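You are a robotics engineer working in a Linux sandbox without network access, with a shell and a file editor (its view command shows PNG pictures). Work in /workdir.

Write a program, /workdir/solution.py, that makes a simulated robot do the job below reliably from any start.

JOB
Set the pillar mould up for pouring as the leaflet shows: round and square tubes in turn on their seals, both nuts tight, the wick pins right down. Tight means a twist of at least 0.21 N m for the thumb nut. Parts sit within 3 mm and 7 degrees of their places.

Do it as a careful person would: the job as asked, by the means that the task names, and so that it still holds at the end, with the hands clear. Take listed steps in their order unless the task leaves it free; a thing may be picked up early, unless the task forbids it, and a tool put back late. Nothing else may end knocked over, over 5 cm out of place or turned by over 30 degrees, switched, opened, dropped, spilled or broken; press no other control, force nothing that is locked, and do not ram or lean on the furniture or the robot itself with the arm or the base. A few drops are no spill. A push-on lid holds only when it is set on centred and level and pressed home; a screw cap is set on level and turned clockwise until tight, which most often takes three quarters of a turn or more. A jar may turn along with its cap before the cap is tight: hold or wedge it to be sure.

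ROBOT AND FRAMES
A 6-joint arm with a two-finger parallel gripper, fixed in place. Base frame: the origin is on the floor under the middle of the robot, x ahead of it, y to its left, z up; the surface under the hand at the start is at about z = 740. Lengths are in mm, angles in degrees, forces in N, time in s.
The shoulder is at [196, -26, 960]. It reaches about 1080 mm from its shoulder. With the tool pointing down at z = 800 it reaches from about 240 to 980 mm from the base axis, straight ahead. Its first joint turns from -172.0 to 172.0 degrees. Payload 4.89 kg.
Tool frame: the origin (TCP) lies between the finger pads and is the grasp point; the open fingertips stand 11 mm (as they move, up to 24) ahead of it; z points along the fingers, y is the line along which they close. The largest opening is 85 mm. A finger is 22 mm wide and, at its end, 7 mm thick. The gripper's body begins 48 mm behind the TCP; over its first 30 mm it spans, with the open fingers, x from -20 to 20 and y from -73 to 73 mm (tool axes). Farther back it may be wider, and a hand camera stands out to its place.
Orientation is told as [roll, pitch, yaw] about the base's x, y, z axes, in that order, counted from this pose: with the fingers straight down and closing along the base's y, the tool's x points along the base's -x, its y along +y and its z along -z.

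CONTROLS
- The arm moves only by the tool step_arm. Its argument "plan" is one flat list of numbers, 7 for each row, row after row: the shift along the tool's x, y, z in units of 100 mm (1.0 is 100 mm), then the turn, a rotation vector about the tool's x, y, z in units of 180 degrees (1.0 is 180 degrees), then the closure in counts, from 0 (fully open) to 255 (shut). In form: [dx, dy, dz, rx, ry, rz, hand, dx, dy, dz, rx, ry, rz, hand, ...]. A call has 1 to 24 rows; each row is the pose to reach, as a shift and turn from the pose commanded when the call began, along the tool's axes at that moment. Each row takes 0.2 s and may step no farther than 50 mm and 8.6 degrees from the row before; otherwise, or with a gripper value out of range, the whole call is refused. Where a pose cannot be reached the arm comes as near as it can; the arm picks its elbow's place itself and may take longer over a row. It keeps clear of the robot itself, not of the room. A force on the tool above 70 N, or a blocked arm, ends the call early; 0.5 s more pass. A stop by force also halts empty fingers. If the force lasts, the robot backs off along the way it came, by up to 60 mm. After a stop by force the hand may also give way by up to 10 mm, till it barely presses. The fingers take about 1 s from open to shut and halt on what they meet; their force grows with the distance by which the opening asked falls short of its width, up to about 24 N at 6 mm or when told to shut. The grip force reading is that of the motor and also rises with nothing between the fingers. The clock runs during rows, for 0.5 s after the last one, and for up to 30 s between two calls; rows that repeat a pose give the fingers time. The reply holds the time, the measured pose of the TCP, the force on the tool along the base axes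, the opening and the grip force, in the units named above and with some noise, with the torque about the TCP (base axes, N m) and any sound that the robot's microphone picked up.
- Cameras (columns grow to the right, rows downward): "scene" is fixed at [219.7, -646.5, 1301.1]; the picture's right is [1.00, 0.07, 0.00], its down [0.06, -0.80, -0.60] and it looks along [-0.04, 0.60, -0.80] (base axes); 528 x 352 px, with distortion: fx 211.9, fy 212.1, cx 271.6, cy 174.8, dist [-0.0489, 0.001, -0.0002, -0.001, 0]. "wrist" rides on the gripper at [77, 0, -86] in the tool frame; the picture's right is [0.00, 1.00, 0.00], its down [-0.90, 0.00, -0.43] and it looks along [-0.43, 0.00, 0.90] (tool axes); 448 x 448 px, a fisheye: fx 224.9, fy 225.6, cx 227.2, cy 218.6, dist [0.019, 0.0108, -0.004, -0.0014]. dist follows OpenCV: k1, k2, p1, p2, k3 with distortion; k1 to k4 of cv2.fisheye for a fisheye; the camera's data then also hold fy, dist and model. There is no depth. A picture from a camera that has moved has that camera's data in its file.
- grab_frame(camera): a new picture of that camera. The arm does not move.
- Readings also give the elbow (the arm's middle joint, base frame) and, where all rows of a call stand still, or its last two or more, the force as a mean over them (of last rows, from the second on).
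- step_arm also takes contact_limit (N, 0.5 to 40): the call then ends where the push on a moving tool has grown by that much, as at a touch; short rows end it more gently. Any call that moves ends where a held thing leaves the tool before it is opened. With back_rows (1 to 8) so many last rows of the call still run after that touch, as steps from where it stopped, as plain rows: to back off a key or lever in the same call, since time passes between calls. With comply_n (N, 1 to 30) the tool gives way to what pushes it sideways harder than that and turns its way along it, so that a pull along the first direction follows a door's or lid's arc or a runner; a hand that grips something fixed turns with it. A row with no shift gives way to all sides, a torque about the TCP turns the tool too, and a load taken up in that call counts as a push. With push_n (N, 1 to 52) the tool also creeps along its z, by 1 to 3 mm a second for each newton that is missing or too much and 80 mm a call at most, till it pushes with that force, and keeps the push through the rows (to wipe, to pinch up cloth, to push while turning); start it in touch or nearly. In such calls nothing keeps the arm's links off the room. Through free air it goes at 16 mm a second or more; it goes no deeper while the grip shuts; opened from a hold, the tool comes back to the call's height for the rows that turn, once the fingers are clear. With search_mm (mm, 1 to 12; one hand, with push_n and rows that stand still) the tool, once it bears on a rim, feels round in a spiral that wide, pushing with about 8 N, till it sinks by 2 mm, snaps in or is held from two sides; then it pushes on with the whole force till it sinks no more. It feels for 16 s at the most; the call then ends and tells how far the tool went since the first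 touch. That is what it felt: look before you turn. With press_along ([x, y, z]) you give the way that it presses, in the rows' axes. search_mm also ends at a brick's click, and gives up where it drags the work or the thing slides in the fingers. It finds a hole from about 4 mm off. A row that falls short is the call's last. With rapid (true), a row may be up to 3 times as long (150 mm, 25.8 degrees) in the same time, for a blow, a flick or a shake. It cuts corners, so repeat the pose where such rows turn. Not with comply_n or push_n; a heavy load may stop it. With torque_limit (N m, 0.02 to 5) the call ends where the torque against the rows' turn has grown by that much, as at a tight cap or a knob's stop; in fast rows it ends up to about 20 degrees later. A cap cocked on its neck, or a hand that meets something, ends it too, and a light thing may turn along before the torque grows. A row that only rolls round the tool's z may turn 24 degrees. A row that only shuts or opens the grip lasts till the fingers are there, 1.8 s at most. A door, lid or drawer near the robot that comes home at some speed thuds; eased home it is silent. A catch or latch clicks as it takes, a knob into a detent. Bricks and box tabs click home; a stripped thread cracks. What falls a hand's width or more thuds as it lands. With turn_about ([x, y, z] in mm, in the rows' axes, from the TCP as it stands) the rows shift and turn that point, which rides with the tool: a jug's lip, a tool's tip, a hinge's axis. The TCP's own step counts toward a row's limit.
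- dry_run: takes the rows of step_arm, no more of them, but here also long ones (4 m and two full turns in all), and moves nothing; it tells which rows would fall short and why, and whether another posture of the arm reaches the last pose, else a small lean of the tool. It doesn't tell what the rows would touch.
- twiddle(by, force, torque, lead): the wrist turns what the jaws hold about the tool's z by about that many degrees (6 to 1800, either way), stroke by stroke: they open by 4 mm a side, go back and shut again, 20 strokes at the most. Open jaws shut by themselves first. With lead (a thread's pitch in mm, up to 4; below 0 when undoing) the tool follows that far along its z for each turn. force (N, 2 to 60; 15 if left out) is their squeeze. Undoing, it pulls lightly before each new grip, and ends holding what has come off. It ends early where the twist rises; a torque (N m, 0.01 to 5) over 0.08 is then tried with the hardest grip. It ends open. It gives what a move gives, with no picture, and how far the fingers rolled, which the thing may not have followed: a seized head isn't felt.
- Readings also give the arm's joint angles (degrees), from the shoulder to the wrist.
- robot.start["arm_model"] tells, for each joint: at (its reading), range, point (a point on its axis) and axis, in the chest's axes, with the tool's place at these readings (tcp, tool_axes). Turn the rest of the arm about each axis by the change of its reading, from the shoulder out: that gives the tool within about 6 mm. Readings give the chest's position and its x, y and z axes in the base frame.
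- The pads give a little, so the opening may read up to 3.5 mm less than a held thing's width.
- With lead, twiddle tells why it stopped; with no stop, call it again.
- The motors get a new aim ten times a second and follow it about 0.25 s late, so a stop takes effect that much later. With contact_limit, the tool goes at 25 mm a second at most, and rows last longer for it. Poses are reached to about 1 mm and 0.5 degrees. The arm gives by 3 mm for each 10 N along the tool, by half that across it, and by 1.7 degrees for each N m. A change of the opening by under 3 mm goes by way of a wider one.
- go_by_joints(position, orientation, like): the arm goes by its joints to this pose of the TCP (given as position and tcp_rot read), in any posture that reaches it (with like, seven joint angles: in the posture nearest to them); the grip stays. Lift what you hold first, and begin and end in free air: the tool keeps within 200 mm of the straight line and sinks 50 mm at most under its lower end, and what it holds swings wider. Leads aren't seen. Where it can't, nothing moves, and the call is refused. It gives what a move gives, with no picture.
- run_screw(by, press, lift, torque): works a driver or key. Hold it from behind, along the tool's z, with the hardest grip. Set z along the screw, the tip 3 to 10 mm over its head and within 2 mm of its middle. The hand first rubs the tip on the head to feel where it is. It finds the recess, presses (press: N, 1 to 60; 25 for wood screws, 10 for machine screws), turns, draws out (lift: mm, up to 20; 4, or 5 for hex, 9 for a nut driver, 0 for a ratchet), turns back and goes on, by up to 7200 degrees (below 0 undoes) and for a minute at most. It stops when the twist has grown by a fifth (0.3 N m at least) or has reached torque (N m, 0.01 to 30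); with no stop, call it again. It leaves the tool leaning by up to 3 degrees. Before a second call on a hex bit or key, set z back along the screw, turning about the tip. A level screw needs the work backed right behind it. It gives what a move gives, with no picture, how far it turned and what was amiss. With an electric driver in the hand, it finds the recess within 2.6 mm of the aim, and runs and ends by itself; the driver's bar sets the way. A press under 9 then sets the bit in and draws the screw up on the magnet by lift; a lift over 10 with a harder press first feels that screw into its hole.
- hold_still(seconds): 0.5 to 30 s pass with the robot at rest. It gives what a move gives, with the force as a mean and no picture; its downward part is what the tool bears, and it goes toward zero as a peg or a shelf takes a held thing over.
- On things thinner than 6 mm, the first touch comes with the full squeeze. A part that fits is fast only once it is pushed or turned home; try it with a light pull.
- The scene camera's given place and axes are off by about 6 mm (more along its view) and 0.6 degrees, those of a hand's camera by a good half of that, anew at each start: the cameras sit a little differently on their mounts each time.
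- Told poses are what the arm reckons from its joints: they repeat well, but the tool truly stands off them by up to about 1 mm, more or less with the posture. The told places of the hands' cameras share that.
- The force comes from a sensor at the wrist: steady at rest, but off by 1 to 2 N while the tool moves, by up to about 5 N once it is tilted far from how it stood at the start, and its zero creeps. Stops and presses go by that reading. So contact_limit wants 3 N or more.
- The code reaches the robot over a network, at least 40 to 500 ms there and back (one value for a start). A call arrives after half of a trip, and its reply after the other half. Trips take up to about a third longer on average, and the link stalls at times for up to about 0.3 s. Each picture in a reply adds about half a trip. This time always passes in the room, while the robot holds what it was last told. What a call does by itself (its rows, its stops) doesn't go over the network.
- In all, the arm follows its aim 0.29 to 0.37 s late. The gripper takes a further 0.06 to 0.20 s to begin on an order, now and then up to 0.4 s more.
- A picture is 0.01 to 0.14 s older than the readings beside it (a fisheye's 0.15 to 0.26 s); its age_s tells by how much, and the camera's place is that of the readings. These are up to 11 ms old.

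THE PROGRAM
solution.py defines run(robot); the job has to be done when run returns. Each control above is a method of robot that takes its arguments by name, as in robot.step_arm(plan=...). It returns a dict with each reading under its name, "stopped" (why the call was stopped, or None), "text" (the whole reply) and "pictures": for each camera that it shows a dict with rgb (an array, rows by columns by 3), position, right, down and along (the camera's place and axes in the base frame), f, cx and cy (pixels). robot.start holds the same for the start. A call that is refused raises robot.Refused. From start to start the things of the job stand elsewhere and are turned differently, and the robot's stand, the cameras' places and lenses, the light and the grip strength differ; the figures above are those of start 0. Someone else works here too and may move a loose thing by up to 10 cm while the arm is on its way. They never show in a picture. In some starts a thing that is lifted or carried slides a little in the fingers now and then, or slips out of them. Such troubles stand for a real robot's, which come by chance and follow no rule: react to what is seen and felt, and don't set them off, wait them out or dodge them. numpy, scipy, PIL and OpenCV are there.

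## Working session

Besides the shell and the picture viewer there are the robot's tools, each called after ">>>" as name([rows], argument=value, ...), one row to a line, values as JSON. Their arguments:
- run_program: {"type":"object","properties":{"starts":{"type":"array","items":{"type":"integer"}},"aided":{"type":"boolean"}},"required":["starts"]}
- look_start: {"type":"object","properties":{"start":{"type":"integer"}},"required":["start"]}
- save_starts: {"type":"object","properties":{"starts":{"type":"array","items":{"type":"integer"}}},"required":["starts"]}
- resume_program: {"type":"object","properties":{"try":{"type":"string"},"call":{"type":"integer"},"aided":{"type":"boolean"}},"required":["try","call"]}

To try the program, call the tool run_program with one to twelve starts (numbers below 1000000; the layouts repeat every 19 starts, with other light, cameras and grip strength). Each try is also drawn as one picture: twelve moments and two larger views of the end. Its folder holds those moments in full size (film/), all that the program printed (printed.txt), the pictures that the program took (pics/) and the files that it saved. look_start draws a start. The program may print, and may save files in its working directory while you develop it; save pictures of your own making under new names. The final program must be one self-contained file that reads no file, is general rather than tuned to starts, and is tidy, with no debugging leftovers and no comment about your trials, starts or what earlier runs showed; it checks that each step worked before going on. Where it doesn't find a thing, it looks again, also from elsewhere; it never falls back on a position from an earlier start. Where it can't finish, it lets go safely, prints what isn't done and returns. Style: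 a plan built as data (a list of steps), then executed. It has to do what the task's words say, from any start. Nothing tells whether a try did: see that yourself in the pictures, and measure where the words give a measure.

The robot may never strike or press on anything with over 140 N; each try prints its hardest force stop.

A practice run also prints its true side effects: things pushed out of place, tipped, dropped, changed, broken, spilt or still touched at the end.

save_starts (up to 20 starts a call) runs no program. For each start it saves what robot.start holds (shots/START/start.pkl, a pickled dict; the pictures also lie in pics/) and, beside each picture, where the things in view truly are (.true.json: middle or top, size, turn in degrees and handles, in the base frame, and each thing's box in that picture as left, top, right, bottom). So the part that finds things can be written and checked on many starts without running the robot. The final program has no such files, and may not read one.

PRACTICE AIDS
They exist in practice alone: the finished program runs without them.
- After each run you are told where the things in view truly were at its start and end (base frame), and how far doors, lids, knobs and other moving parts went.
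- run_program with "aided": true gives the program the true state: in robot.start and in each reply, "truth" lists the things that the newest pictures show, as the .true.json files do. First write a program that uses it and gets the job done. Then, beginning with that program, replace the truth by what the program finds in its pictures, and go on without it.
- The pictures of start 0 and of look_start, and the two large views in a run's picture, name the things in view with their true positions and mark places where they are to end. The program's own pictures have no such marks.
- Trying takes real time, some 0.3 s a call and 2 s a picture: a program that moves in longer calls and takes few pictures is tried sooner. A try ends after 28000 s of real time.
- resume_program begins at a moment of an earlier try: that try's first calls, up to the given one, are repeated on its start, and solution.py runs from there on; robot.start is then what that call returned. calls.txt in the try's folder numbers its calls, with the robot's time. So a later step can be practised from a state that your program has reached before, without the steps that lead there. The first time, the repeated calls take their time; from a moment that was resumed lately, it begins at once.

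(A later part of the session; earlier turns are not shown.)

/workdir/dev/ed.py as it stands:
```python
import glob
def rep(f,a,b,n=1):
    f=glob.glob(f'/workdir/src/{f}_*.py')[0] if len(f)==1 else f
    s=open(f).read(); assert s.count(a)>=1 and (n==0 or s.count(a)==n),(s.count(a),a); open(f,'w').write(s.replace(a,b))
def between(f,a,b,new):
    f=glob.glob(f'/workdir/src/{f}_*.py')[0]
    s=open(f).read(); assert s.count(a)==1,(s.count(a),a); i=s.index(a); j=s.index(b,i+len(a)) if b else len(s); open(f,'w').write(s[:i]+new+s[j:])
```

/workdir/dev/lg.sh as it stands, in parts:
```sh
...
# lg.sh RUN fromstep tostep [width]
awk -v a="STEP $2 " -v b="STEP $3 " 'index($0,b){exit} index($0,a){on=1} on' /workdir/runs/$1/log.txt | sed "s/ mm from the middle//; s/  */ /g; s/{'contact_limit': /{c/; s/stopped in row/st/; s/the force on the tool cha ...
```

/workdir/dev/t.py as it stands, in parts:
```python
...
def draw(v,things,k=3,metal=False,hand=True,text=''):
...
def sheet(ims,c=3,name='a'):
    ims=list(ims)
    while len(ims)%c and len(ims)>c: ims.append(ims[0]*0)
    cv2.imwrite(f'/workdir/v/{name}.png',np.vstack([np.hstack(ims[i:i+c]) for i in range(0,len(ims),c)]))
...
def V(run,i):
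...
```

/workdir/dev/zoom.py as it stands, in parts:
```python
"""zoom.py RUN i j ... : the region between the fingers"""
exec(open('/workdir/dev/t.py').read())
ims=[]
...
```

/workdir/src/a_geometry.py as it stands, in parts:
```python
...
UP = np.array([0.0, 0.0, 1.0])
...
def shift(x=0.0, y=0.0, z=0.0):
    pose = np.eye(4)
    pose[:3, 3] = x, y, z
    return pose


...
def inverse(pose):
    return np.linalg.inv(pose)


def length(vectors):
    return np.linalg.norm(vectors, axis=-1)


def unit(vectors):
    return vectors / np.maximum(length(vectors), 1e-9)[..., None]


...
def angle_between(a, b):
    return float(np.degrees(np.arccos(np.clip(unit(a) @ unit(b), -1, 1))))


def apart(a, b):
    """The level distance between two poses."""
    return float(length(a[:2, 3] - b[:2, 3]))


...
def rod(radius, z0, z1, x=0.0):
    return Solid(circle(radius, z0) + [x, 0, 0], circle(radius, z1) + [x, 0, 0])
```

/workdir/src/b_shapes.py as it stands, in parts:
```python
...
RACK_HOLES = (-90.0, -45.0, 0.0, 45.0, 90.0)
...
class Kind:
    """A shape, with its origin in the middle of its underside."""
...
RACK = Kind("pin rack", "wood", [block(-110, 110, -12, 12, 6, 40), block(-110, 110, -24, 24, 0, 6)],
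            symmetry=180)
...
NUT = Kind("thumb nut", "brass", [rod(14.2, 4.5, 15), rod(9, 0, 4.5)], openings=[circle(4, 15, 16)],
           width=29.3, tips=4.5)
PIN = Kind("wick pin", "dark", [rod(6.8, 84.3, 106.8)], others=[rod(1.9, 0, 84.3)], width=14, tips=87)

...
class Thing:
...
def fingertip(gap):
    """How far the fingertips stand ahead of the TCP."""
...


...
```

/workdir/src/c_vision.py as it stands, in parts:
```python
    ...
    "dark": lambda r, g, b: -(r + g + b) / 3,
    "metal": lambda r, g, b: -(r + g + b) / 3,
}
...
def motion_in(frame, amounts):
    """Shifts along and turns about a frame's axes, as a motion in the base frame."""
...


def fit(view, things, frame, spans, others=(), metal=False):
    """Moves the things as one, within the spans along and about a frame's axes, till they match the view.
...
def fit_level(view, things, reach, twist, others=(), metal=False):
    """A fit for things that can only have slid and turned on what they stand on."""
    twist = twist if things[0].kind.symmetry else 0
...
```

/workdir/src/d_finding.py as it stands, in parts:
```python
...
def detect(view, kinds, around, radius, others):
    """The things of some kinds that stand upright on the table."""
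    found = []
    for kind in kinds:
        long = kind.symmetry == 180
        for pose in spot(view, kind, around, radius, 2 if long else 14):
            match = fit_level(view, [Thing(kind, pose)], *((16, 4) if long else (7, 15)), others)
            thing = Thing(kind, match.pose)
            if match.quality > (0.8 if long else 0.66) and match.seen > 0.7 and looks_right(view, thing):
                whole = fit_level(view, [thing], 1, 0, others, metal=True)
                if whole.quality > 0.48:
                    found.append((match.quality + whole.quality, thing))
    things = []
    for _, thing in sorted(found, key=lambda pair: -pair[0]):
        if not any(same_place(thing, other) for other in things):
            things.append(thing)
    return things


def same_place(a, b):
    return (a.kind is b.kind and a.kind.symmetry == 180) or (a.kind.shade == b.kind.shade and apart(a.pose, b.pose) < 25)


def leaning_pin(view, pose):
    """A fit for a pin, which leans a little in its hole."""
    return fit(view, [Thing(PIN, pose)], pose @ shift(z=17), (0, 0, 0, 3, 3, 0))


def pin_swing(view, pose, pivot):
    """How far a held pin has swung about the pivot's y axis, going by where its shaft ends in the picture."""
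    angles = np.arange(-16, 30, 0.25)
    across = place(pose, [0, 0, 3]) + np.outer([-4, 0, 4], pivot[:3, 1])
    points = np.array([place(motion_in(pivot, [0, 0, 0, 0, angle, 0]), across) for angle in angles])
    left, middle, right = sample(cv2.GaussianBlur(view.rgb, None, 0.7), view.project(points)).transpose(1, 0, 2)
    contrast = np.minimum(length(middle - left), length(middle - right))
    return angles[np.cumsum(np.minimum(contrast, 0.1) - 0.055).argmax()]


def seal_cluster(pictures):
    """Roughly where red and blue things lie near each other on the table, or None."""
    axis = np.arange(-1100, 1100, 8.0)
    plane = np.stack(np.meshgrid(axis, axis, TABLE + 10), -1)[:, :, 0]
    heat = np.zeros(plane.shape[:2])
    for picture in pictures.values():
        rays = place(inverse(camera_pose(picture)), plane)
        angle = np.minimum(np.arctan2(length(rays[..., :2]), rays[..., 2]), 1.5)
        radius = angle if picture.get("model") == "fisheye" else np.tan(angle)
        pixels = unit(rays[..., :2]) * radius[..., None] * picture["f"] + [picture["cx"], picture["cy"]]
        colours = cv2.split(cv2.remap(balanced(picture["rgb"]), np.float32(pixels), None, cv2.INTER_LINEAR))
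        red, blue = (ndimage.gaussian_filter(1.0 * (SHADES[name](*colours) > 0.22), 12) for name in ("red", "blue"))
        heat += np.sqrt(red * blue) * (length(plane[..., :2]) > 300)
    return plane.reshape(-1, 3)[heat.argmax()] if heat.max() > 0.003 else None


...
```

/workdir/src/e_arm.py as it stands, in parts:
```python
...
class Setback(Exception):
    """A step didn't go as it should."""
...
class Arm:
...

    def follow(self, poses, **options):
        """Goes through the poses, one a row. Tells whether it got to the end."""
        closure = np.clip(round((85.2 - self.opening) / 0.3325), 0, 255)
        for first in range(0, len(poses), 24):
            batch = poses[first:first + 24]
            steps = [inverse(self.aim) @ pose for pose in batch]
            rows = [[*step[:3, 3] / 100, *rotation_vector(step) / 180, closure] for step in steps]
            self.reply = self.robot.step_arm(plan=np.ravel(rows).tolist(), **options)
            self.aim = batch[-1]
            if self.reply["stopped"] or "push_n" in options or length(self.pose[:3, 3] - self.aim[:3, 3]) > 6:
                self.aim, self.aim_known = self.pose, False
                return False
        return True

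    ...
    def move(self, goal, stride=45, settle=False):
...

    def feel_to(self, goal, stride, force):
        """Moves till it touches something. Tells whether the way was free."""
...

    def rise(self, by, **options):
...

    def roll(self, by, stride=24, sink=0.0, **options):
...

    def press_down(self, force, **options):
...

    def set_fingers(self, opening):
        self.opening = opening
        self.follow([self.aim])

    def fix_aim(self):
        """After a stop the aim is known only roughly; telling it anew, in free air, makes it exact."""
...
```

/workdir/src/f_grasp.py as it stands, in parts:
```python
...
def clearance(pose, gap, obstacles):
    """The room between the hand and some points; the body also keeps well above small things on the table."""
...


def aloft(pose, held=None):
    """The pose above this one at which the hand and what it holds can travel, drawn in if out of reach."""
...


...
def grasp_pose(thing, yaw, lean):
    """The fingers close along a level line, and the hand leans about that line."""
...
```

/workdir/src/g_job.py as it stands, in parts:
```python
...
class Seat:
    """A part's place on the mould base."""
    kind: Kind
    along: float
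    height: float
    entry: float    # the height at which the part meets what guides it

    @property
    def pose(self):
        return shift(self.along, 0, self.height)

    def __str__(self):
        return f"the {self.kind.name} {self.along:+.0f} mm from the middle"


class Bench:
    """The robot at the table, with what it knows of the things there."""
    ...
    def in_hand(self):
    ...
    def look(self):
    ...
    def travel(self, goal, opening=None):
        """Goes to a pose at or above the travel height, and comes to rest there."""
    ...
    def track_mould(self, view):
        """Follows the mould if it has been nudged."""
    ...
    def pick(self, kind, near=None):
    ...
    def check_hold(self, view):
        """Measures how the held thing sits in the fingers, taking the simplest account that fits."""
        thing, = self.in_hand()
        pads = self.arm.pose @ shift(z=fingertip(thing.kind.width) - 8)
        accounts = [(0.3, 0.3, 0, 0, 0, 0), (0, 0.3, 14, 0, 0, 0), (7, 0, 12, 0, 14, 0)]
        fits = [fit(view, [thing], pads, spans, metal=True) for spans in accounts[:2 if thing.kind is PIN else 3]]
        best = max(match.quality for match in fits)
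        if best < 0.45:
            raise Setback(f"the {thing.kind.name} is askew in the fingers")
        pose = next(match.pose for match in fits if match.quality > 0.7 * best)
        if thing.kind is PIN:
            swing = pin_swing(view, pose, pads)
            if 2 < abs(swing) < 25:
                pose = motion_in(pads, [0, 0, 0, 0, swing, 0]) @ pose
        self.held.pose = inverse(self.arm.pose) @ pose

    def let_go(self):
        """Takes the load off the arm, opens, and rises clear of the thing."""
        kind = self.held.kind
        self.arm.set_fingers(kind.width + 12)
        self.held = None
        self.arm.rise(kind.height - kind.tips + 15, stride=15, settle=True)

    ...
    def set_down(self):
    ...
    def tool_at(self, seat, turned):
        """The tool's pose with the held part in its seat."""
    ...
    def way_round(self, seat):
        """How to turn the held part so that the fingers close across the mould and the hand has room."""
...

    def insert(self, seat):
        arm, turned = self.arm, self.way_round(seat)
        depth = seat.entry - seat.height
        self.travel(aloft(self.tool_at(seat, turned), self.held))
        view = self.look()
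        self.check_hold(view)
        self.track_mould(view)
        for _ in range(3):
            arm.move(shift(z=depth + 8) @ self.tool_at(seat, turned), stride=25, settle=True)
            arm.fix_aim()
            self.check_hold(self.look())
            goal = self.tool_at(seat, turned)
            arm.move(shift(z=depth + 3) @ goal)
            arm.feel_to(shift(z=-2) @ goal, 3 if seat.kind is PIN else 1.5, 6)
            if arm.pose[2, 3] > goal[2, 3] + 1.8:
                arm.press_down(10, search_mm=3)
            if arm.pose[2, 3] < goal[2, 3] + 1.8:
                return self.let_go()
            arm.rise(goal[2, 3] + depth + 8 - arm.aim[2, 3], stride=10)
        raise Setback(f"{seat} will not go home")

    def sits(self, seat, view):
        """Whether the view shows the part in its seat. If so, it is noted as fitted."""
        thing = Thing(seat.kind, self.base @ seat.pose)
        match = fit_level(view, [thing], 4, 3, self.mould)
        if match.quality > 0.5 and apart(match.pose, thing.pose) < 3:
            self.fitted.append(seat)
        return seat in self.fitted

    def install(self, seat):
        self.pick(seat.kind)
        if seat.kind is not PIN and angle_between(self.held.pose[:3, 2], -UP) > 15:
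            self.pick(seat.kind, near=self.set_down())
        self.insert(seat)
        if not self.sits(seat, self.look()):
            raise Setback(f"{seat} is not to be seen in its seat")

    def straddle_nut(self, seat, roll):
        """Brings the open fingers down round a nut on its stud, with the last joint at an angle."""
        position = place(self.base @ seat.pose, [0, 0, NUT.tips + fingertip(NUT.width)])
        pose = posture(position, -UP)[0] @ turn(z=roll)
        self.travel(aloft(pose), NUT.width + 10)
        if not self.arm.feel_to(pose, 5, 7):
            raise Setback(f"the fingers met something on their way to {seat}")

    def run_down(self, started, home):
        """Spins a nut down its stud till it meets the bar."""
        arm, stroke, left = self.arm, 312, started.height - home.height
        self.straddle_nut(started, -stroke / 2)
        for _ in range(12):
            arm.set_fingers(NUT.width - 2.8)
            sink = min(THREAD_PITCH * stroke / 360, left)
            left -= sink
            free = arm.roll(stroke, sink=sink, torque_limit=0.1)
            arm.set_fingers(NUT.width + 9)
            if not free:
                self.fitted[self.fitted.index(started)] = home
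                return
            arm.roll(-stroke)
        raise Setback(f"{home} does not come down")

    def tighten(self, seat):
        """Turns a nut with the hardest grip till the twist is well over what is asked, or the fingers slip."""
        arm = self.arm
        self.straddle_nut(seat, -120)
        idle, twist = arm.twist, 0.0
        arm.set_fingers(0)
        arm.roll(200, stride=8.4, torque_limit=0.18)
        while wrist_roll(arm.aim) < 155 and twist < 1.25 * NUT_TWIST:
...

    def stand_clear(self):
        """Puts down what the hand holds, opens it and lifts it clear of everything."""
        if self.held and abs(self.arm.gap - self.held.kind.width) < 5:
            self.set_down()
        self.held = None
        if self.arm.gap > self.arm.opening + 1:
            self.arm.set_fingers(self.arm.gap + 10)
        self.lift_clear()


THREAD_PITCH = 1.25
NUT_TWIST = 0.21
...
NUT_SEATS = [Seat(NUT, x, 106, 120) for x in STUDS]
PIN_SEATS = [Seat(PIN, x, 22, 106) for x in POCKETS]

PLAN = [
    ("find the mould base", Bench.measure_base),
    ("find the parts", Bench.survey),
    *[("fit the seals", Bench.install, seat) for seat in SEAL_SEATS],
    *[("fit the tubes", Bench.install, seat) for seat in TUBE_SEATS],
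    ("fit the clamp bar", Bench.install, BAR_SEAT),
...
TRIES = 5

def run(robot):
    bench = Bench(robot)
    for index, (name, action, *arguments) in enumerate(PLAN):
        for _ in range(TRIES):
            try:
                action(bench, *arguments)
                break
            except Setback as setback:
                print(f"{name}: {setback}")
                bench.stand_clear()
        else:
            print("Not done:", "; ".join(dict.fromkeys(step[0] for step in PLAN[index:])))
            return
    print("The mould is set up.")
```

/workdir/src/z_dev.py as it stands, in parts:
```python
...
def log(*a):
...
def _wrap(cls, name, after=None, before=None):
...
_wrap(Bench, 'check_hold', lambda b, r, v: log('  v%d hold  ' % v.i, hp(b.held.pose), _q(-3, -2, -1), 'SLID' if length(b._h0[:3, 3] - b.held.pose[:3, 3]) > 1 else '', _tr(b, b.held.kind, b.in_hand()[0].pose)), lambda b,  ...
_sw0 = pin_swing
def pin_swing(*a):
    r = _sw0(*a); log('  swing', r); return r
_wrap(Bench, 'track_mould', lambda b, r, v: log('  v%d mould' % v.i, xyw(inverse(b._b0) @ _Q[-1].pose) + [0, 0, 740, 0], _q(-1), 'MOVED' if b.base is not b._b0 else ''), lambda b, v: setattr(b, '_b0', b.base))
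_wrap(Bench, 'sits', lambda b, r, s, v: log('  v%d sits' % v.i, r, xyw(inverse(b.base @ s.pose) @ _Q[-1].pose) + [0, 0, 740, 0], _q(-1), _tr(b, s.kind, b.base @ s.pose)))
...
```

View /workdir/v/a.png

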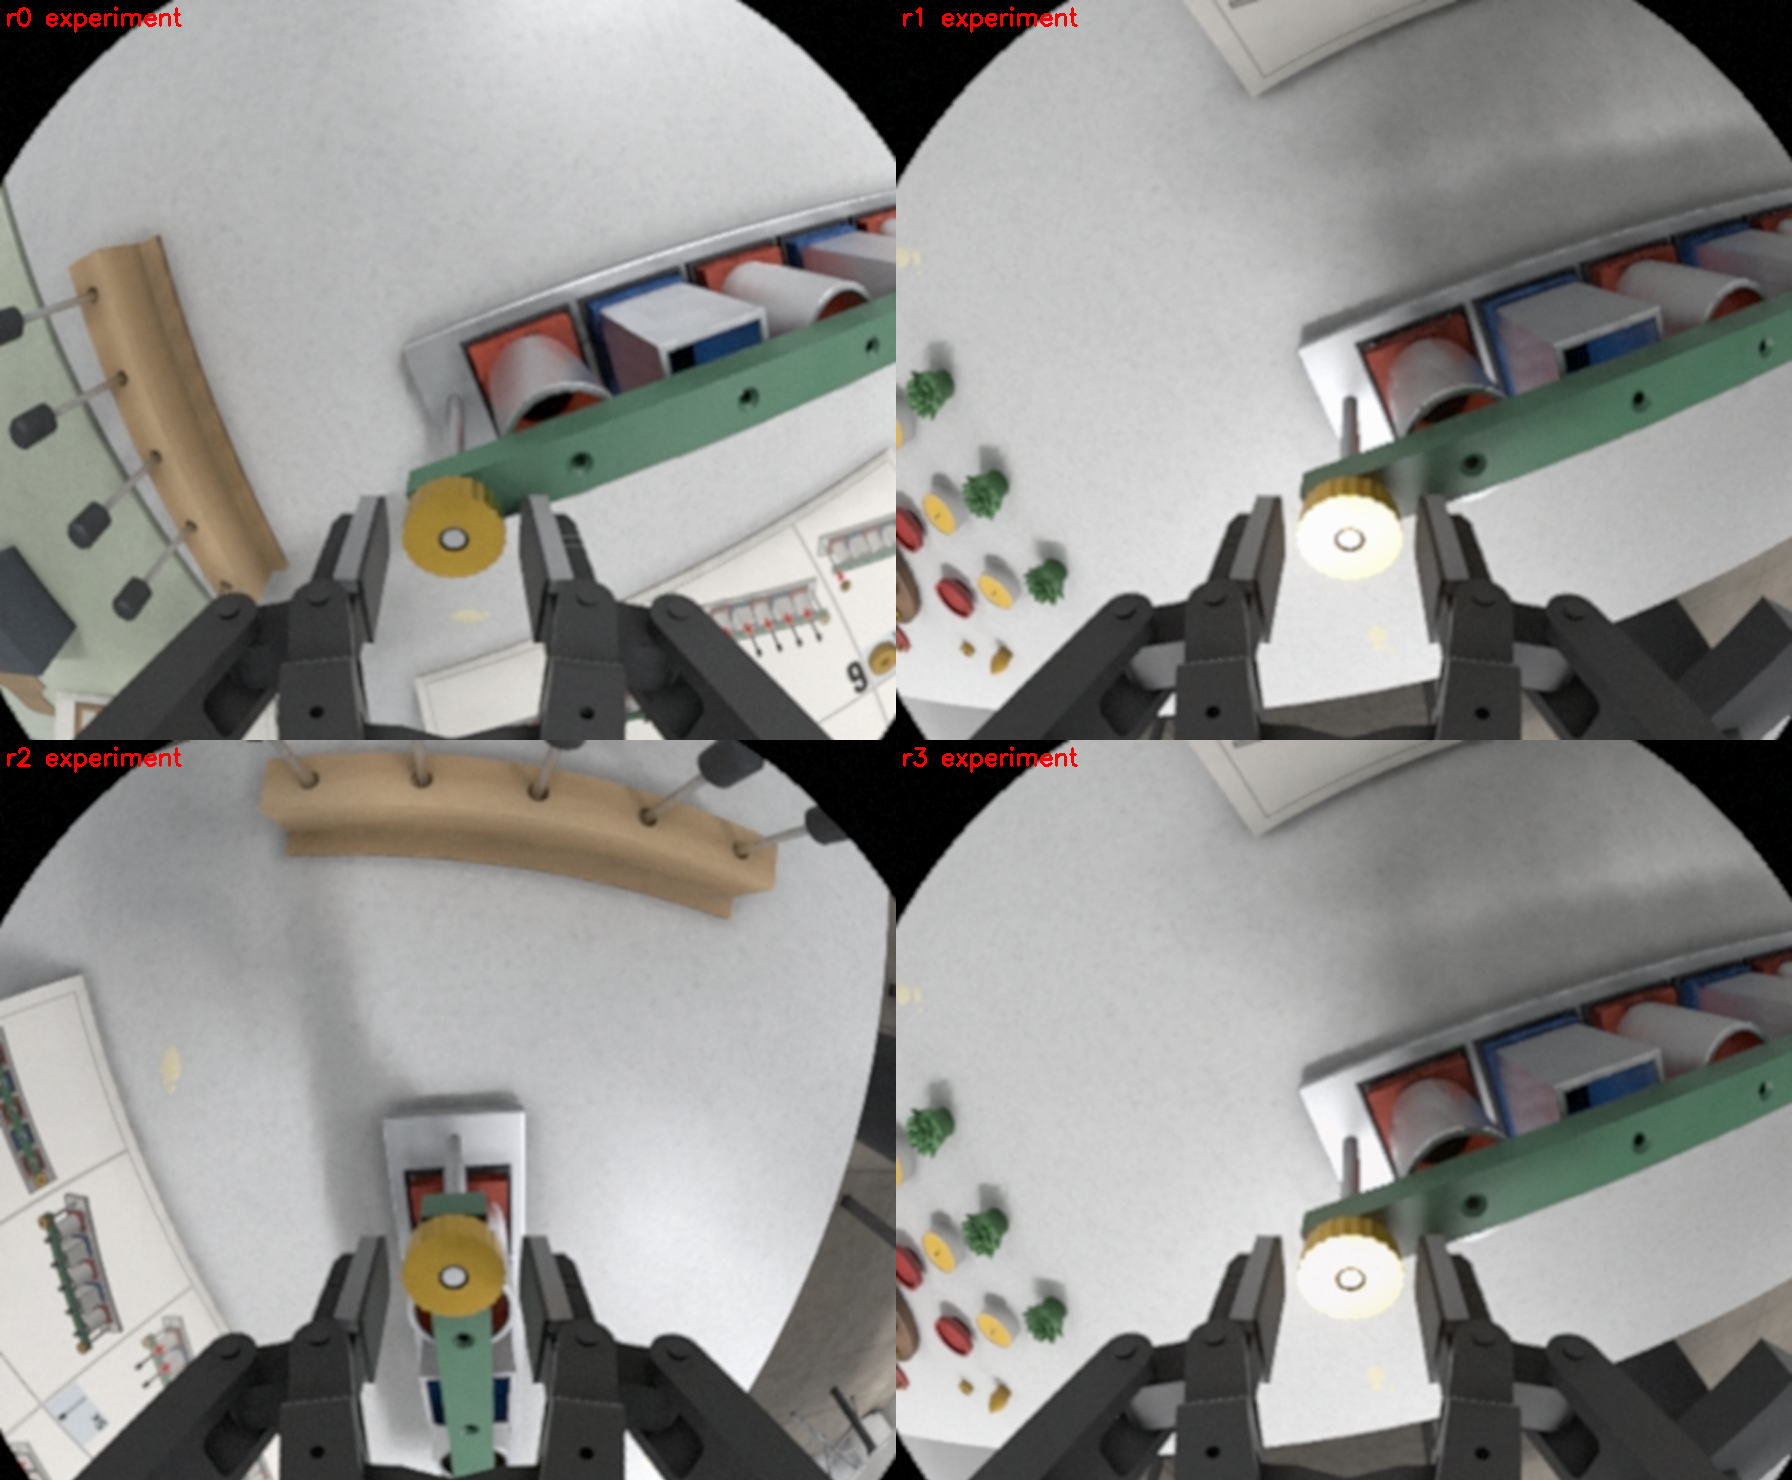

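```bash
cd /workdir && cat > /tmp/c.py <<'EOF'
exec(open('/workdir/dev/t.py').read())
ims=[]
for i in (6,7,12,20,21,26,27,31,9,23):
    v=V('013_start5',i); im=draw(v,[],6,hand=False)[1050:1770,1190:1540].copy(); cv2.putText(im,str(i),(5,25),0,.8,(0,0,255),2); ims.append(im)
sheet(ims,5)
EOF
python3 /tmp/c.py
```

```text
(no output)
```

View /workdir/v/a.png

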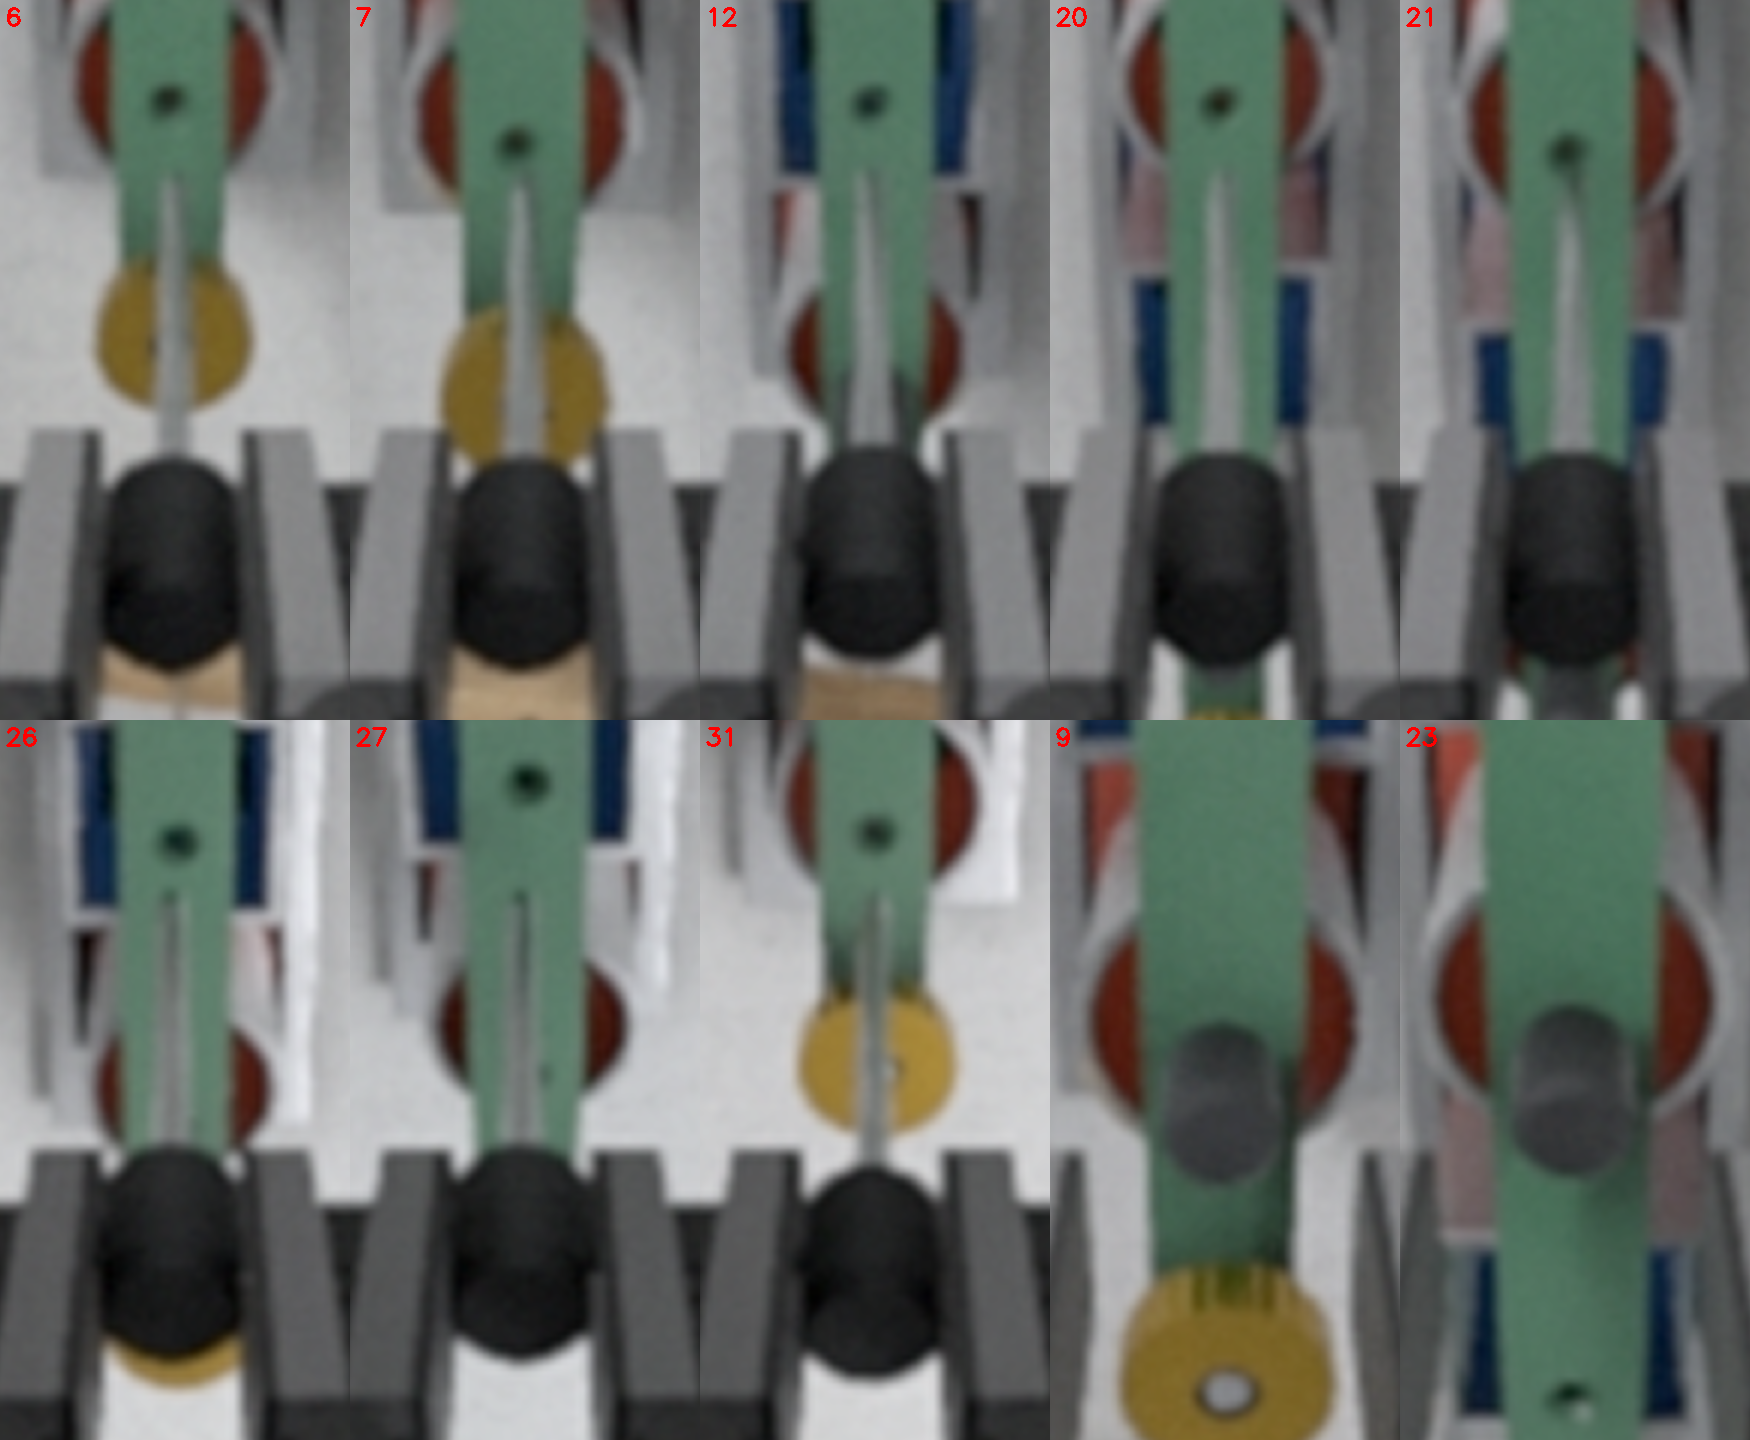

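```bash
cd /workdir && cat > /tmp/c.py <<'EOF'
exec(open('/workdir/dev/t.py').read())
S=[]
for i in (4,5,10,11,18,19,24,25,29,30,9,23,28,33):
    v=V('013_start5',i)
    for t in v.truth:
        if t['name']=='wick pin' and t['centre'][2]>790 and length(v.eye-t['centre'])<230: S.append((v,t))
print(len(S),S[0][1],S[-1][1])
for z0 in (86,87,88,89,90):
    row=[]
    for z1 in (104,105,106,107):
      for r in (6.6,7):
        K=Kind('p','dark',[rod(r,z0,z1)],others=[rod(1.9,0,z0)]); q=[];e=[]
        for v,t in S:
            p=shift(*t['centre'][:2],t['centre'][2]-53)
            m=fit(v,[Thing(K,p)],p,(2,2,0,0,0,0)); 
            if m.seen>.8: q.append(m.quality); e.append((m.pose-p)[:2,3]@unit((p[:3,3]-v.eye)[:2]))
        row.append('%.2f/%+.1f'%(np.mean(q),np.mean(e)))
    print(z0,row)
EOF
python3 /tmp/c.py
```

```text
38 {'name': 'wick pin', 'centre': [246.0, -463.0, 799.0], 'size': [14.0, 14.0, 105.0], 'yaw': -141.0, 'tilt': 1, 'foot_top_z': [746.0, 852.0]} {'name': 'wick pin', 'centre': [614.0, -243.0, 811.0], 'size': [14.0, 14.0, 105.0], 'yaw': -101.0, 'tilt': 0, 'foot_top_z': [759.0, 864.0]}
86 ['0.90/+0.1', '0.75/+0.7', '0.80/-0.5', '0.67/+0.8', '0.72/-0.4', '0.66/+1.0', '0.69/+0.1', '0.65/+0.8']
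87 ['0.91/-0.2', '0.85/+0.0', '0.89/-0.6', '0.70/+0.3', '0.76/-0.8', '0.66/+0.3', '0.71/-0.4', '0.65/+0.4']
88 ['0.91/-0.5', '0.88/-0.4', '0.90/-0.8', '0.79/-0.5', '0.86/-1.2', '0.67/-0.1', '0.74/-0.9', '0.65/-0.2']
89 ['0.89/-0.9', '0.88/-0.7', '0.91/-1.1', '0.86/-1.0', '0.90/-1.6', '0.73/-0.9', '0.80/-1.5', '0.66/-0.6']
90 ['0.84/-0.9', '0.87/-1.0', '0.90/-1.5', '0.87/-1.4', '0.91/-1.9', '0.81/-1.4', '0.87/-2.0', '0.67/-1.0']
```

```bash
cd /workdir && cat > /tmp/e.py <<'EOF'
exec(open('/workdir/dev/ed.py').read())
rep('b','[rod(6.8, 84.3, 106.8)], others=[rod(1.9, 0, 84.3)], width=14, tips=87)','[rod(6.7, 87, 104.3)], others=[rod(1.9, 0, 87)], width=14, tips=89.5)')
rep('g','Seat(PIN, x, 22, 106)','Seat(PIN, x, 19, 106)')
between('d','def pin_swing','def seal_cluster','')
between('g','''        pose = next(match.pose for match in fits''','''    def let_go''','''        self.held.pose = inverse(self.arm.pose) @ next(match.pose for match in fits if match.quality > 0.7 * best)

''')
between('g','''    def insert(self, seat):''','''    def sits(''','''    def insert(self, seat):
        arm, turned = self.arm, self.way_round(seat)
        self.travel(aloft(self.tool_at(seat, turned), self.held))
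        view = self.look()
        self.check_hold(view)
        self.track_mould(view)
        pads, gripped = shift(z=fingertip(seat.kind.width) - 8), self.held.pose
        for swing in (0, 3, -3, 6, -6, 9, -9) if seat.kind is PIN else (0, 0, 0):
            if seat.kind is PIN:
                self.held.pose = motion_in(pads, [0, 0, 0, 0, swing, 0]) @ gripped
            arm.move(shift(z=seat.depth + 8) @ self.tool_at(seat, turned), stride=25, settle=True)
            arm.fix_aim()
            if seat.kind is not PIN:
                self.check_hold(self.look())
            goal = self.tool_at(seat, turned)
            if self.push_home(seat, goal):
                return self.let_go()
            arm.rise(goal[2, 3] + seat.depth + 8 - arm.aim[2, 3], stride=10)
        raise Setback(f"{seat} will not go home")

    def push_home(self, seat, goal):
        """Lowers the held part into its seat, feeling round for the way in. Tells whether it went home."""
        arm = self.arm
        arm.move(shift(z=seat.depth + 3) @ goal)
        entered = arm.feel_to(shift(z=seat.depth - 5) @ goal, 1.5, 4 if seat.kind is PIN else 6)
        if entered:
            arm.feel_to(shift(z=-2) @ goal, 4 if seat.kind is PIN else 1.5, 6)
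        if arm.pose[2, 3] > goal[2, 3] + 1.8 and (entered or seat.kind is not PIN):
            arm.press_down(10, search_mm=3)
        return arm.pose[2, 3] < goal[2, 3] + 1.8

''')
rep('g','''    def __str__(self):''','''    @property
    def depth(self):
        return self.entry - self.height

    def __str__(self):''')
between('z','_sw0 = pin_swing',"_wrap(Bench, 'track_mould'",'')
EOF
python3 /tmp/e.py; cat > dev/x_nut.py <<'EOF'

def experiment(robot):
    b = Bench(robot); arm = b.arm
    def probe(n):
        idle = arm.twist; arm.set_fingers(0); out = ['idle %.2f shut %.2f gap %.1f:' % (idle, arm.twist, arm.gap)]
        for _ in range(n):
            arm.roll(4); out.append('%.2f/%.1f' % (arm.twist, arm.gap))
        arm.set_fingers(39); log('PROBE', ' '.join(out))
    for seat in NUT_SEATS[::-1]:
        b.straddle_nut(seat, -60)
        probe(10)
        for _ in range(2):
            arm.reply = robot.twiddle(by=1200, force=24, torque=0.27, lead=1.25); log('TW', arm.reply['text'][-400:].replace('\n', ' | '), arm.reply['stopped'])
        arm.aim = arm.pose; arm.aim_known = False; arm.opening = 39
        b.straddle_nut(seat, -60)
        probe(16)
    for seat in PIN_SEATS:
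        try: b.install(seat)
        except Setback as e: print(e); b.stand_clear()
EOF
python3 dev/build.py resume=011_start5:17 extra=dev/x_nut.py
```

```text
resume at call 342
1274 lines
```

>>> resume_program(try="011_start5", call=342, aided=true)

```text
start 5: the program ran to its end; ended at 903 s after 176 calls; force stops 0; side effects: none; picture: runs/014_start5/film.png
truly, at the start (base frame, mm): mould base middle [537.0, -330.0, 800.0], turned -131.0 degrees; round mould seal middle [456.0, -139.0, 750.0], turned -49.0 degrees; round mould tube middle [586.0, -19.0, 772.0], turned -148.0 degrees; wick pin middle [246.0, -463.0, 799.0], turned -141.0 degrees; square mould seal middle [514.0, -197.0, 750.0], turned -104.0 degrees; square mould tube middle [665.0, -132.0, 772.0], turned -132.0 degrees; wick pin middle [271.0, -498.0, 799.0], turned -141.0 degrees; round mould seal middle [388.0, -314.0, 750.0], turned -122.0 degrees; round mould tube middle [854.0, -166.0, 772.0], turned -78.0 degrees; wick pin middle [302.0, -533.0, 799.0], turned -141.0 degrees; square mould seal middle [333.0, -388.0, 750.0], turned -160.0 degrees; square mould tube middle [814.0, -253.0, 772.0], turned -59.0 degrees; wick pin middle [327.0, -568.0, 799.0], turned -141.0 degrees; round mould seal middle [420.0, -229.0, 750.0], turned -160.0 degrees; round mould tube middle [672.0, -331.0, 772.0], turned -129.0 degrees; wick pin middle [357.0, -602.0, 799.0], turned -142.0 degrees
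truly, at the end (base frame, mm): mould base middle [537.0, -330.0, 800.0], turned -132.0 degrees; round mould seal middle [614.0, -243.0, 764.0], turned -41.0 degrees; round mould tube middle [537.0, -330.0, 799.0], turned 170.0 degrees; wick pin middle [576.0, -286.0, 811.0], turned 48.0 degrees; square mould seal middle [499.0, -373.0, 764.0], turned -132.0 degrees; square mould tube middle [577.0, -286.0, 799.0], turned -42.0 degrees; wick pin middle [499.0, -373.0, 811.0], turned -132.0 degrees; round mould seal middle [537.0, -330.0, 764.0], turned -132.0 degrees; round mould tube middle [613.0, -242.0, 799.0], turned -100.0 degrees; square mould seal middle [576.0, -286.0, 764.0], turned -42.0 degrees; square mould tube middle [498.0, -373.0, 799.0], turned -132.0 degrees; wick pin middle [537.0, -330.0, 811.0], turned -132.0 degrees; round mould seal middle [460.0, -416.0, 764.0], turned 48.0 degrees; round mould tube middle [460.0, -417.0, 799.0], turned 55.0 degrees; wick pin middle [615.0, -243.0, 811.0], turned -102.0 degrees; clamp bar middle [538.0, -329.0, 839.0], turned -132.0 degrees
the wick pin -116 mm from the middle is not to be seen in its seat
sim 903 real 781 calls 176 views 20
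```

```bash
cd /workdir; grep 'PROBE' runs/014_start5/log.txt; grep -B1 TW runs/014_start5/log.txt | grep -v TW | cut -c1-400;  grep 'picked\|hold\|let go\|sits\|push_n\|{.contact_limit.: [46]' runs/014_start5/log.txt | sed "s/ mm from the middle//; s/  */ /g; s/{'contact_limit': /{c/; s/stopped in row/st/; s/the force on the tool changed.*/force/" | cut -c1-150 | head -40
```

```text
 567.1 PROBE idle -0.02 shut -0.09 gap 29.1: -0.08/29.1 0.06/28.8 0.17/28.8 0.11/29.1 0.09/29.4 0.08/29.4 -0.02/29.4 -0.07/29.1 -0.05/28.8 0.15/28.8
 651.5 PROBE idle 0.02 shut -0.05 gap 29.1: -0.10/29.1 -0.02/28.8 0.18/28.8 0.11/29.1 0.07/29.4 0.01/29.4 -0.01/29.4 -0.07/29.1 -0.07/28.8 0.11/28.8 0.17/29.1 0.10/29.1 0.04/29.4 -0.02/29.4 -0.04/29.1 -0.12/29.1
 668.5 PROBE idle -0.02 shut 0.02 gap 29.1: 0.06/29.1 0.05/29.1 0.07/29.1 0.05/29.1 0.07/29.1 0.07/29.1 0.06/29.1 0.09/29.1 0.11/29.1 0.10/29.1
 764.7 PROBE idle 0.00 shut 0.01 gap 29.4: 0.06/29.1 0.00/28.8 0.24/28.8 0.34/28.8 0.30/28.8 0.22/29.1 0.19/29.4 0.16/29.4 0.10/29.4 0.08/29.1 0.01/28.8 0.23/28.8 0.26/28.8 0.20/29.1 0.18/29.4 0.15/29.4
 567.1     #19 {} [640.2, -212.1, 874.4] F [-0.6, -0.1, 0.5] T [0.01, -0.07, -0.01] gap 43.1 j6 11.6 fingers rolled: 209.0 | strokes: 4 | stopped: the twist at the wrist rose to the torque asked for
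 597.7     #20 {} [640.5, -212.4, 873.6] F [-0.8, -0.1, 0.0] T [-0.04, -0.14, -0.02] gap 44.0 j6 10.8 fingers rolled: 178.0 | strokes: 4 | stopped: the twist at the wrist rose to the torque asked for
--
 668.5     #58 {} [434.0, -445.6, 872.7] F [-0.6, 0.3, 0.3] T [-0.08, -0.09, 0.0] gap 44.0 j6 92.1 fingers rolled: 646.0 | strokes: 6 | stopped: the twist at the wrist rose to the torque asked for
 724.3     #59 {} [434.0, -445.7, 872.7] F [-1.0, -0.2, 0.6] T [-0.01, -0.15, 0.0] gap 44.0 j6 99.5 fingers rolled: 0.0 | strokes: 2 | stopped: the twist at the wrist rose to the torque asked for
 775.6 v1 picked [ 0.4 -0. 113.5 0.1 -0. ] 0.99/0.97 gap 13.9
 779.2 v2 hold [ 0.5 0. 113.5 0.1 -0. ] 0.99/0.97 0.97/0.29 0.97/0.29 true-est [ 0.6 -1.5 -0.1] tilt 1
 781.6 #96 {c4} [460.2, -416.1, 954.7] F [-1.1, 0.2, 1.3] T [0.02, -0.04, 0.01] gap 13.9 j6 71.9 
 783.5 #97 {c6} [460.2, -415.5, 872.7] F [0.0, 0.7, 1.5] T [-0.06, -0.13, 0.03] gap 13.9 j6 71.9 st 21: force
 788.6 let go at [-115.1 0.3 19.2]
 791.1 v3 sits False [ 0.4 -0.4 0. -0. ] 0.42/0.97 true-est [-0. -0.1 -0.1] tilt 0
 802.0 v5 picked [ 0.2 -0. 114.2 0.1 0. ] 1.00/0.97 gap 13.9
 805.9 v6 hold [ -0.1 0.2 114.2 0.1 0. ] 1.00/0.97 0.95/0.31 0.95/0.31 true-est [ 0.4 -0.3 0.8] tilt 1
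 808.2 #115 {c4} [498.8, -372.6, 955.6] F [-0.9, -0.3, 1.3] T [0.03, -0.14, 0.01] gap 13.9 j6 78.0 
 810.1 #116 {c6} [499.0, -372.0, 872.9] F [-0.7, 0.3, 1.5] T [-0.12, -0.14, -0.01] gap 13.9 j6 78.0 st 21: force
 815.2 let go at [-57.2 0.2 18.7]
 817.7 v7 sits True [ 0.5 -0.4 0. -0. ] 0.56/0.97 true-est [ 0.4 -0.5 -0.1] tilt 0
 828.7 v9 picked [ -0.2 0. 113.7 -0. 0. ] 0.99/0.97 gap 13.9
 833.0 v10 hold [ -0.4 0.2 113.7 -0. 0. ] 0.99/0.97 0.84/0.31 0.94/0.31 true-est [ 0.5 -1. -0.3] tilt 2
 835.3 #134 {c4} [537.4, -328.9, 955.4] F [-1.4, 0.1, 0.9] T [-0.03, -0.12, 0.01] gap 13.9 j6 83.8 
 837.3 #135 {c6} [537.4, -328.5, 872.9] F [-0.2, 0.4, 0.7] T [-0.02, -0.12, 0.0] gap 13.9 j6 83.9 st 21: force
 842.4 let go at [ 0.7 -0.1 19.2]
 845.0 v11 sits True [ 0.4 -0.2 0. -0. ] 0.54/0.97 true-est [-0.1 -0.8 -0.1] tilt 0
 856.1 v13 picked [ -0.4 -0. 113.9 -1.5 0. ] 1.00/0.97 gap 13.9
 863.0 v14 hold [ 0.2 -0.1 113.9 -1.5 -0. ] 1.00/0.97 0.89/0.31 1.00/0.31 true-est [ 0.4 -0.9 -0. ] tilt 0
 865.4 #153 {c4} [577.7, -283.3, 954.8] F [-0.6, 0.0, 0.4] T [-0.02, -0.09, 0.0] gap 13.9 j6 -89.5 
 867.3 #154 {c6} [578.0, -283.1, 872.5] F [-1.2, 0.6, 0.7] T [-0.11, -0.2, 0.02] gap 13.9 j6 -89.5 st 21: force
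 872.5 let go at [58.6 -0.2 18.7]
 874.9 v15 sits True [-0.3 0. 0. -0. ] 0.80/0.97 true-est [ 0.4 -0.2 -0.1] tilt 0
 886.3 v17 picked [ 0.2 -0. 114.5 -0.2 0. ] 0.99/0.97 gap 13.9
 891.2 v18 hold [ 0. 0.1 114.5 -0.2 0. ] 0.99/0.97 0.98/0.31 0.97/0.31 true-est [ 0.7 -0.9 0.7] tilt 1
 893.6 #172 {c4} [614.6, -242.1, 955.7] F [-0.7, 0.2, 0.3] T [-0.06, -0.11, 0.01] gap 13.9 j6 -84.5 
 895.5 #173 {c6} [614.7, -242.1, 873.4] F [-0.8, -0.1, 0.9] T [0.01, -0.1, 0.01] gap 13.9 j6 -84.5 st 21: force
 900.7 let go at [116.4 -0.2 18.9]
 903.3 v19 sits True [ 0.2 -0.2 0. -0. ] 0.69/0.97 true-est [ 0.8 -0.5 -0.1] tilt 0
```

```bash
cd /workdir && grep TW runs/014_start5/log.txt | head -1 | cut -c200-; cat > /tmp/e.py <<'EOF'
exec(open('/workdir/dev/ed.py').read())
rep('c','''    "metal": lambda''','''    "black": lambda r, g, b: np.minimum.reduce([r, g, b]) / 2 - 1.5 * np.maximum.reduce([r, g, b]),
    "metal": lambda''')
rep('b','Kind("wick pin", "dark"','Kind("wick pin", "black"')
rep('d','''        if not any(same_place(thing, other) for other in things):
            things.append(thing)''','''        if not any(same_place(thing, other) for other in things):
            things.append(thing)''')
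between('d','def same_place','def leaning_pin','''def same_place(a, b):
    if a.kind is b.kind and a.kind.symmetry == 180:
        return True
    return a.kind.shade == b.kind.shade and apart(a.pose, b.pose) < (45 if a.kind.shade == "metal" else 25)


''')
rep('g','kind.width + 12','kind.width + 8',0)
rep('g','round(seat.kind.width + 8), obstacles) > 1:','round(seat.kind.width + 8), obstacles) > 0:')
between('g','    def install(self, seat):','    def straddle_nut','''    def in_the_way(self, seat):
        """The loose parts that stand where the hand has to go to fill a seat."""
        poses = [grasp_pose(Thing(seat.kind, self.base @ seat.pose), yaw, 0) for yaw in (0, 180)]
        return [thing for thing in self.loose if thing.kind not in (RACK, PIN, seat.kind)
                and max(clearance(pose, round(seat.kind.width + 8), thing.skin) for pose in poses) < 1]

    def install(self, seat):
        for thing in self.in_the_way(seat):
            self.pick(thing.kind, near=thing)
            self.set_down()
        self.pick(seat.kind)
        if seat.kind is not PIN and angle_between(self.held.pose[:3, 2], -UP) > 15:
            self.pick(seat.kind, near=self.set_down())
        self.insert(seat)
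        if not self.sits(seat, self.look()):
            raise Setback(f"{seat} is not to be seen in its seat")

''')
between('g','    def run_down(','    def stand_clear','''    def run_down(self, started, home):
        """Spins a nut down its stud in long strokes, till it is at or near the bar."""
        arm, stroke = self.arm, 312
        self.straddle_nut(started, -stroke / 2)
        for count in range(6):
            if count:
                arm.roll(-stroke)
            arm.set_fingers(NUT.width - 2.8)
            free = arm.roll(stroke, sink=THREAD_PITCH * stroke / 360, torque_limit=0.13)
            arm.set_fingers(NUT.width + 9)
            if not free:
                break
        self.fitted[self.fitted.index(started)] = home

    def tighten(self, seat):
        """Turns a nut till the twist is well over what is asked; a weak grip settles for a smaller margin."""
        for margin in (1.45, 1.45, 1.3, 1.15):
            self.straddle_nut(seat, -60)
            if self.arm.screw(margin * NUT_TWIST, THREAD_PITCH):
                return
        raise Setback(f"{seat} does not get tight")

''')
between('g','def run(robot):',None,'''def carry_out(bench, name, action, *arguments):
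    """Tries a step, and again from a safe state after each setback. Tells whether it worked."""
    for tried in range(TRIES):
        try:
            if tried:
                bench.stand_clear()
            action(bench, *arguments)
            return True
        except (Setback, bench.robot.Refused) as setback:
            print(f"{name}: {setback}")
    return False


def run(robot):
    bench = Bench(robot)
    for index, step in enumerate(PLAN):
        if not carry_out(bench, *step):
            carry_out(bench, "let go", Bench.stand_clear)
            print("Not done:", "; ".join(dict.fromkeys(name for name, *_ in PLAN[index:])))
            return
    print("The mould is set up.")
''')
between('e','''    @property
    def twist''','    def follow','')
rep('e','''    def set_fingers(''','''    def screw(self, torque, pitch):
        """Turns what is between the fingers clockwise. Tells whether the twist rose to the torque."""
        self.reply = self.robot.twiddle(by=1200, force=24, torque=torque, lead=pitch)
        self.aim, self.aim_known, self.opening = self.pose, False, self.gap
        return "rose to the torque" in self.reply["text"]

    def set_fingers(''')
EOF
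python3 /tmp/e.py; cat > /tmp/c.py <<'EOF'
exec(open('/workdir/dev/t.py').read())
for i in range(20):
    v=V('014_start5',i); b=v.b
    if v.by=='install': 
        s=PIN_SEATS[i//4]; m=fit_level(v,[Thing(PIN,b.base@s.pose)],4,3,b.mould); print('sits %.2f'%m.quality)
    elif v.by=='insert':
        t,=b.in_hand(); print('hold %.2f'%fit(v,[t],t.pose,(.3,.3,0,0,0,0)).quality,end=' ')
    else: print(v.by,np.round([leaning_pin(v,t.pose@shift(h,0,6.3)).quality for t in b.loose if t.kind is RACK for h in RACK_HOLES],2),end=' ')
EOF
python3 /tmp/c.py;  python3 dev/build.py tries=3
```

```text
| elbow: [218.9, -93.0, 1342.9] | chest position: [0.1, 0.0, 960.1] | chest axes: [[1.0, 0.0, 0.0], [0.0, 1.0, 0.0], [0.0, 0.0, 1.0]] | fingers rolled: 209.0 | strokes: 4 | stopped: the twist at the wrist rose to the torque asked for the twist at the wrist rose to the torque asked for
approach [0.   1.   1.   0.97 1.  ] pick [0.   1.   0.99 0.96 1.  ] hold 0.95 sits 0.61
approach [0.99 1.   0.15 1.   1.  ] pick [0.98 0.99 0.18 0.99 1.  ] hold 0.96 sits 0.76
approach [1.  1.  0.1 0.2 1. ] pick [0.98 0.99 0.15 0.16 0.99] hold 0.89 sits 0.75
approach [1.   0.22 0.15 0.2  1.  ] pick [1.   0.22 0.23 0.21 1.  ] hold 0.85 sits 0.87
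approach [0.99 0.2  0.22 0.18 0.13] pick [0.99 0.12 0.14 0.13 0.  ] hold 0.98 sits 0.84
1266 lines
```

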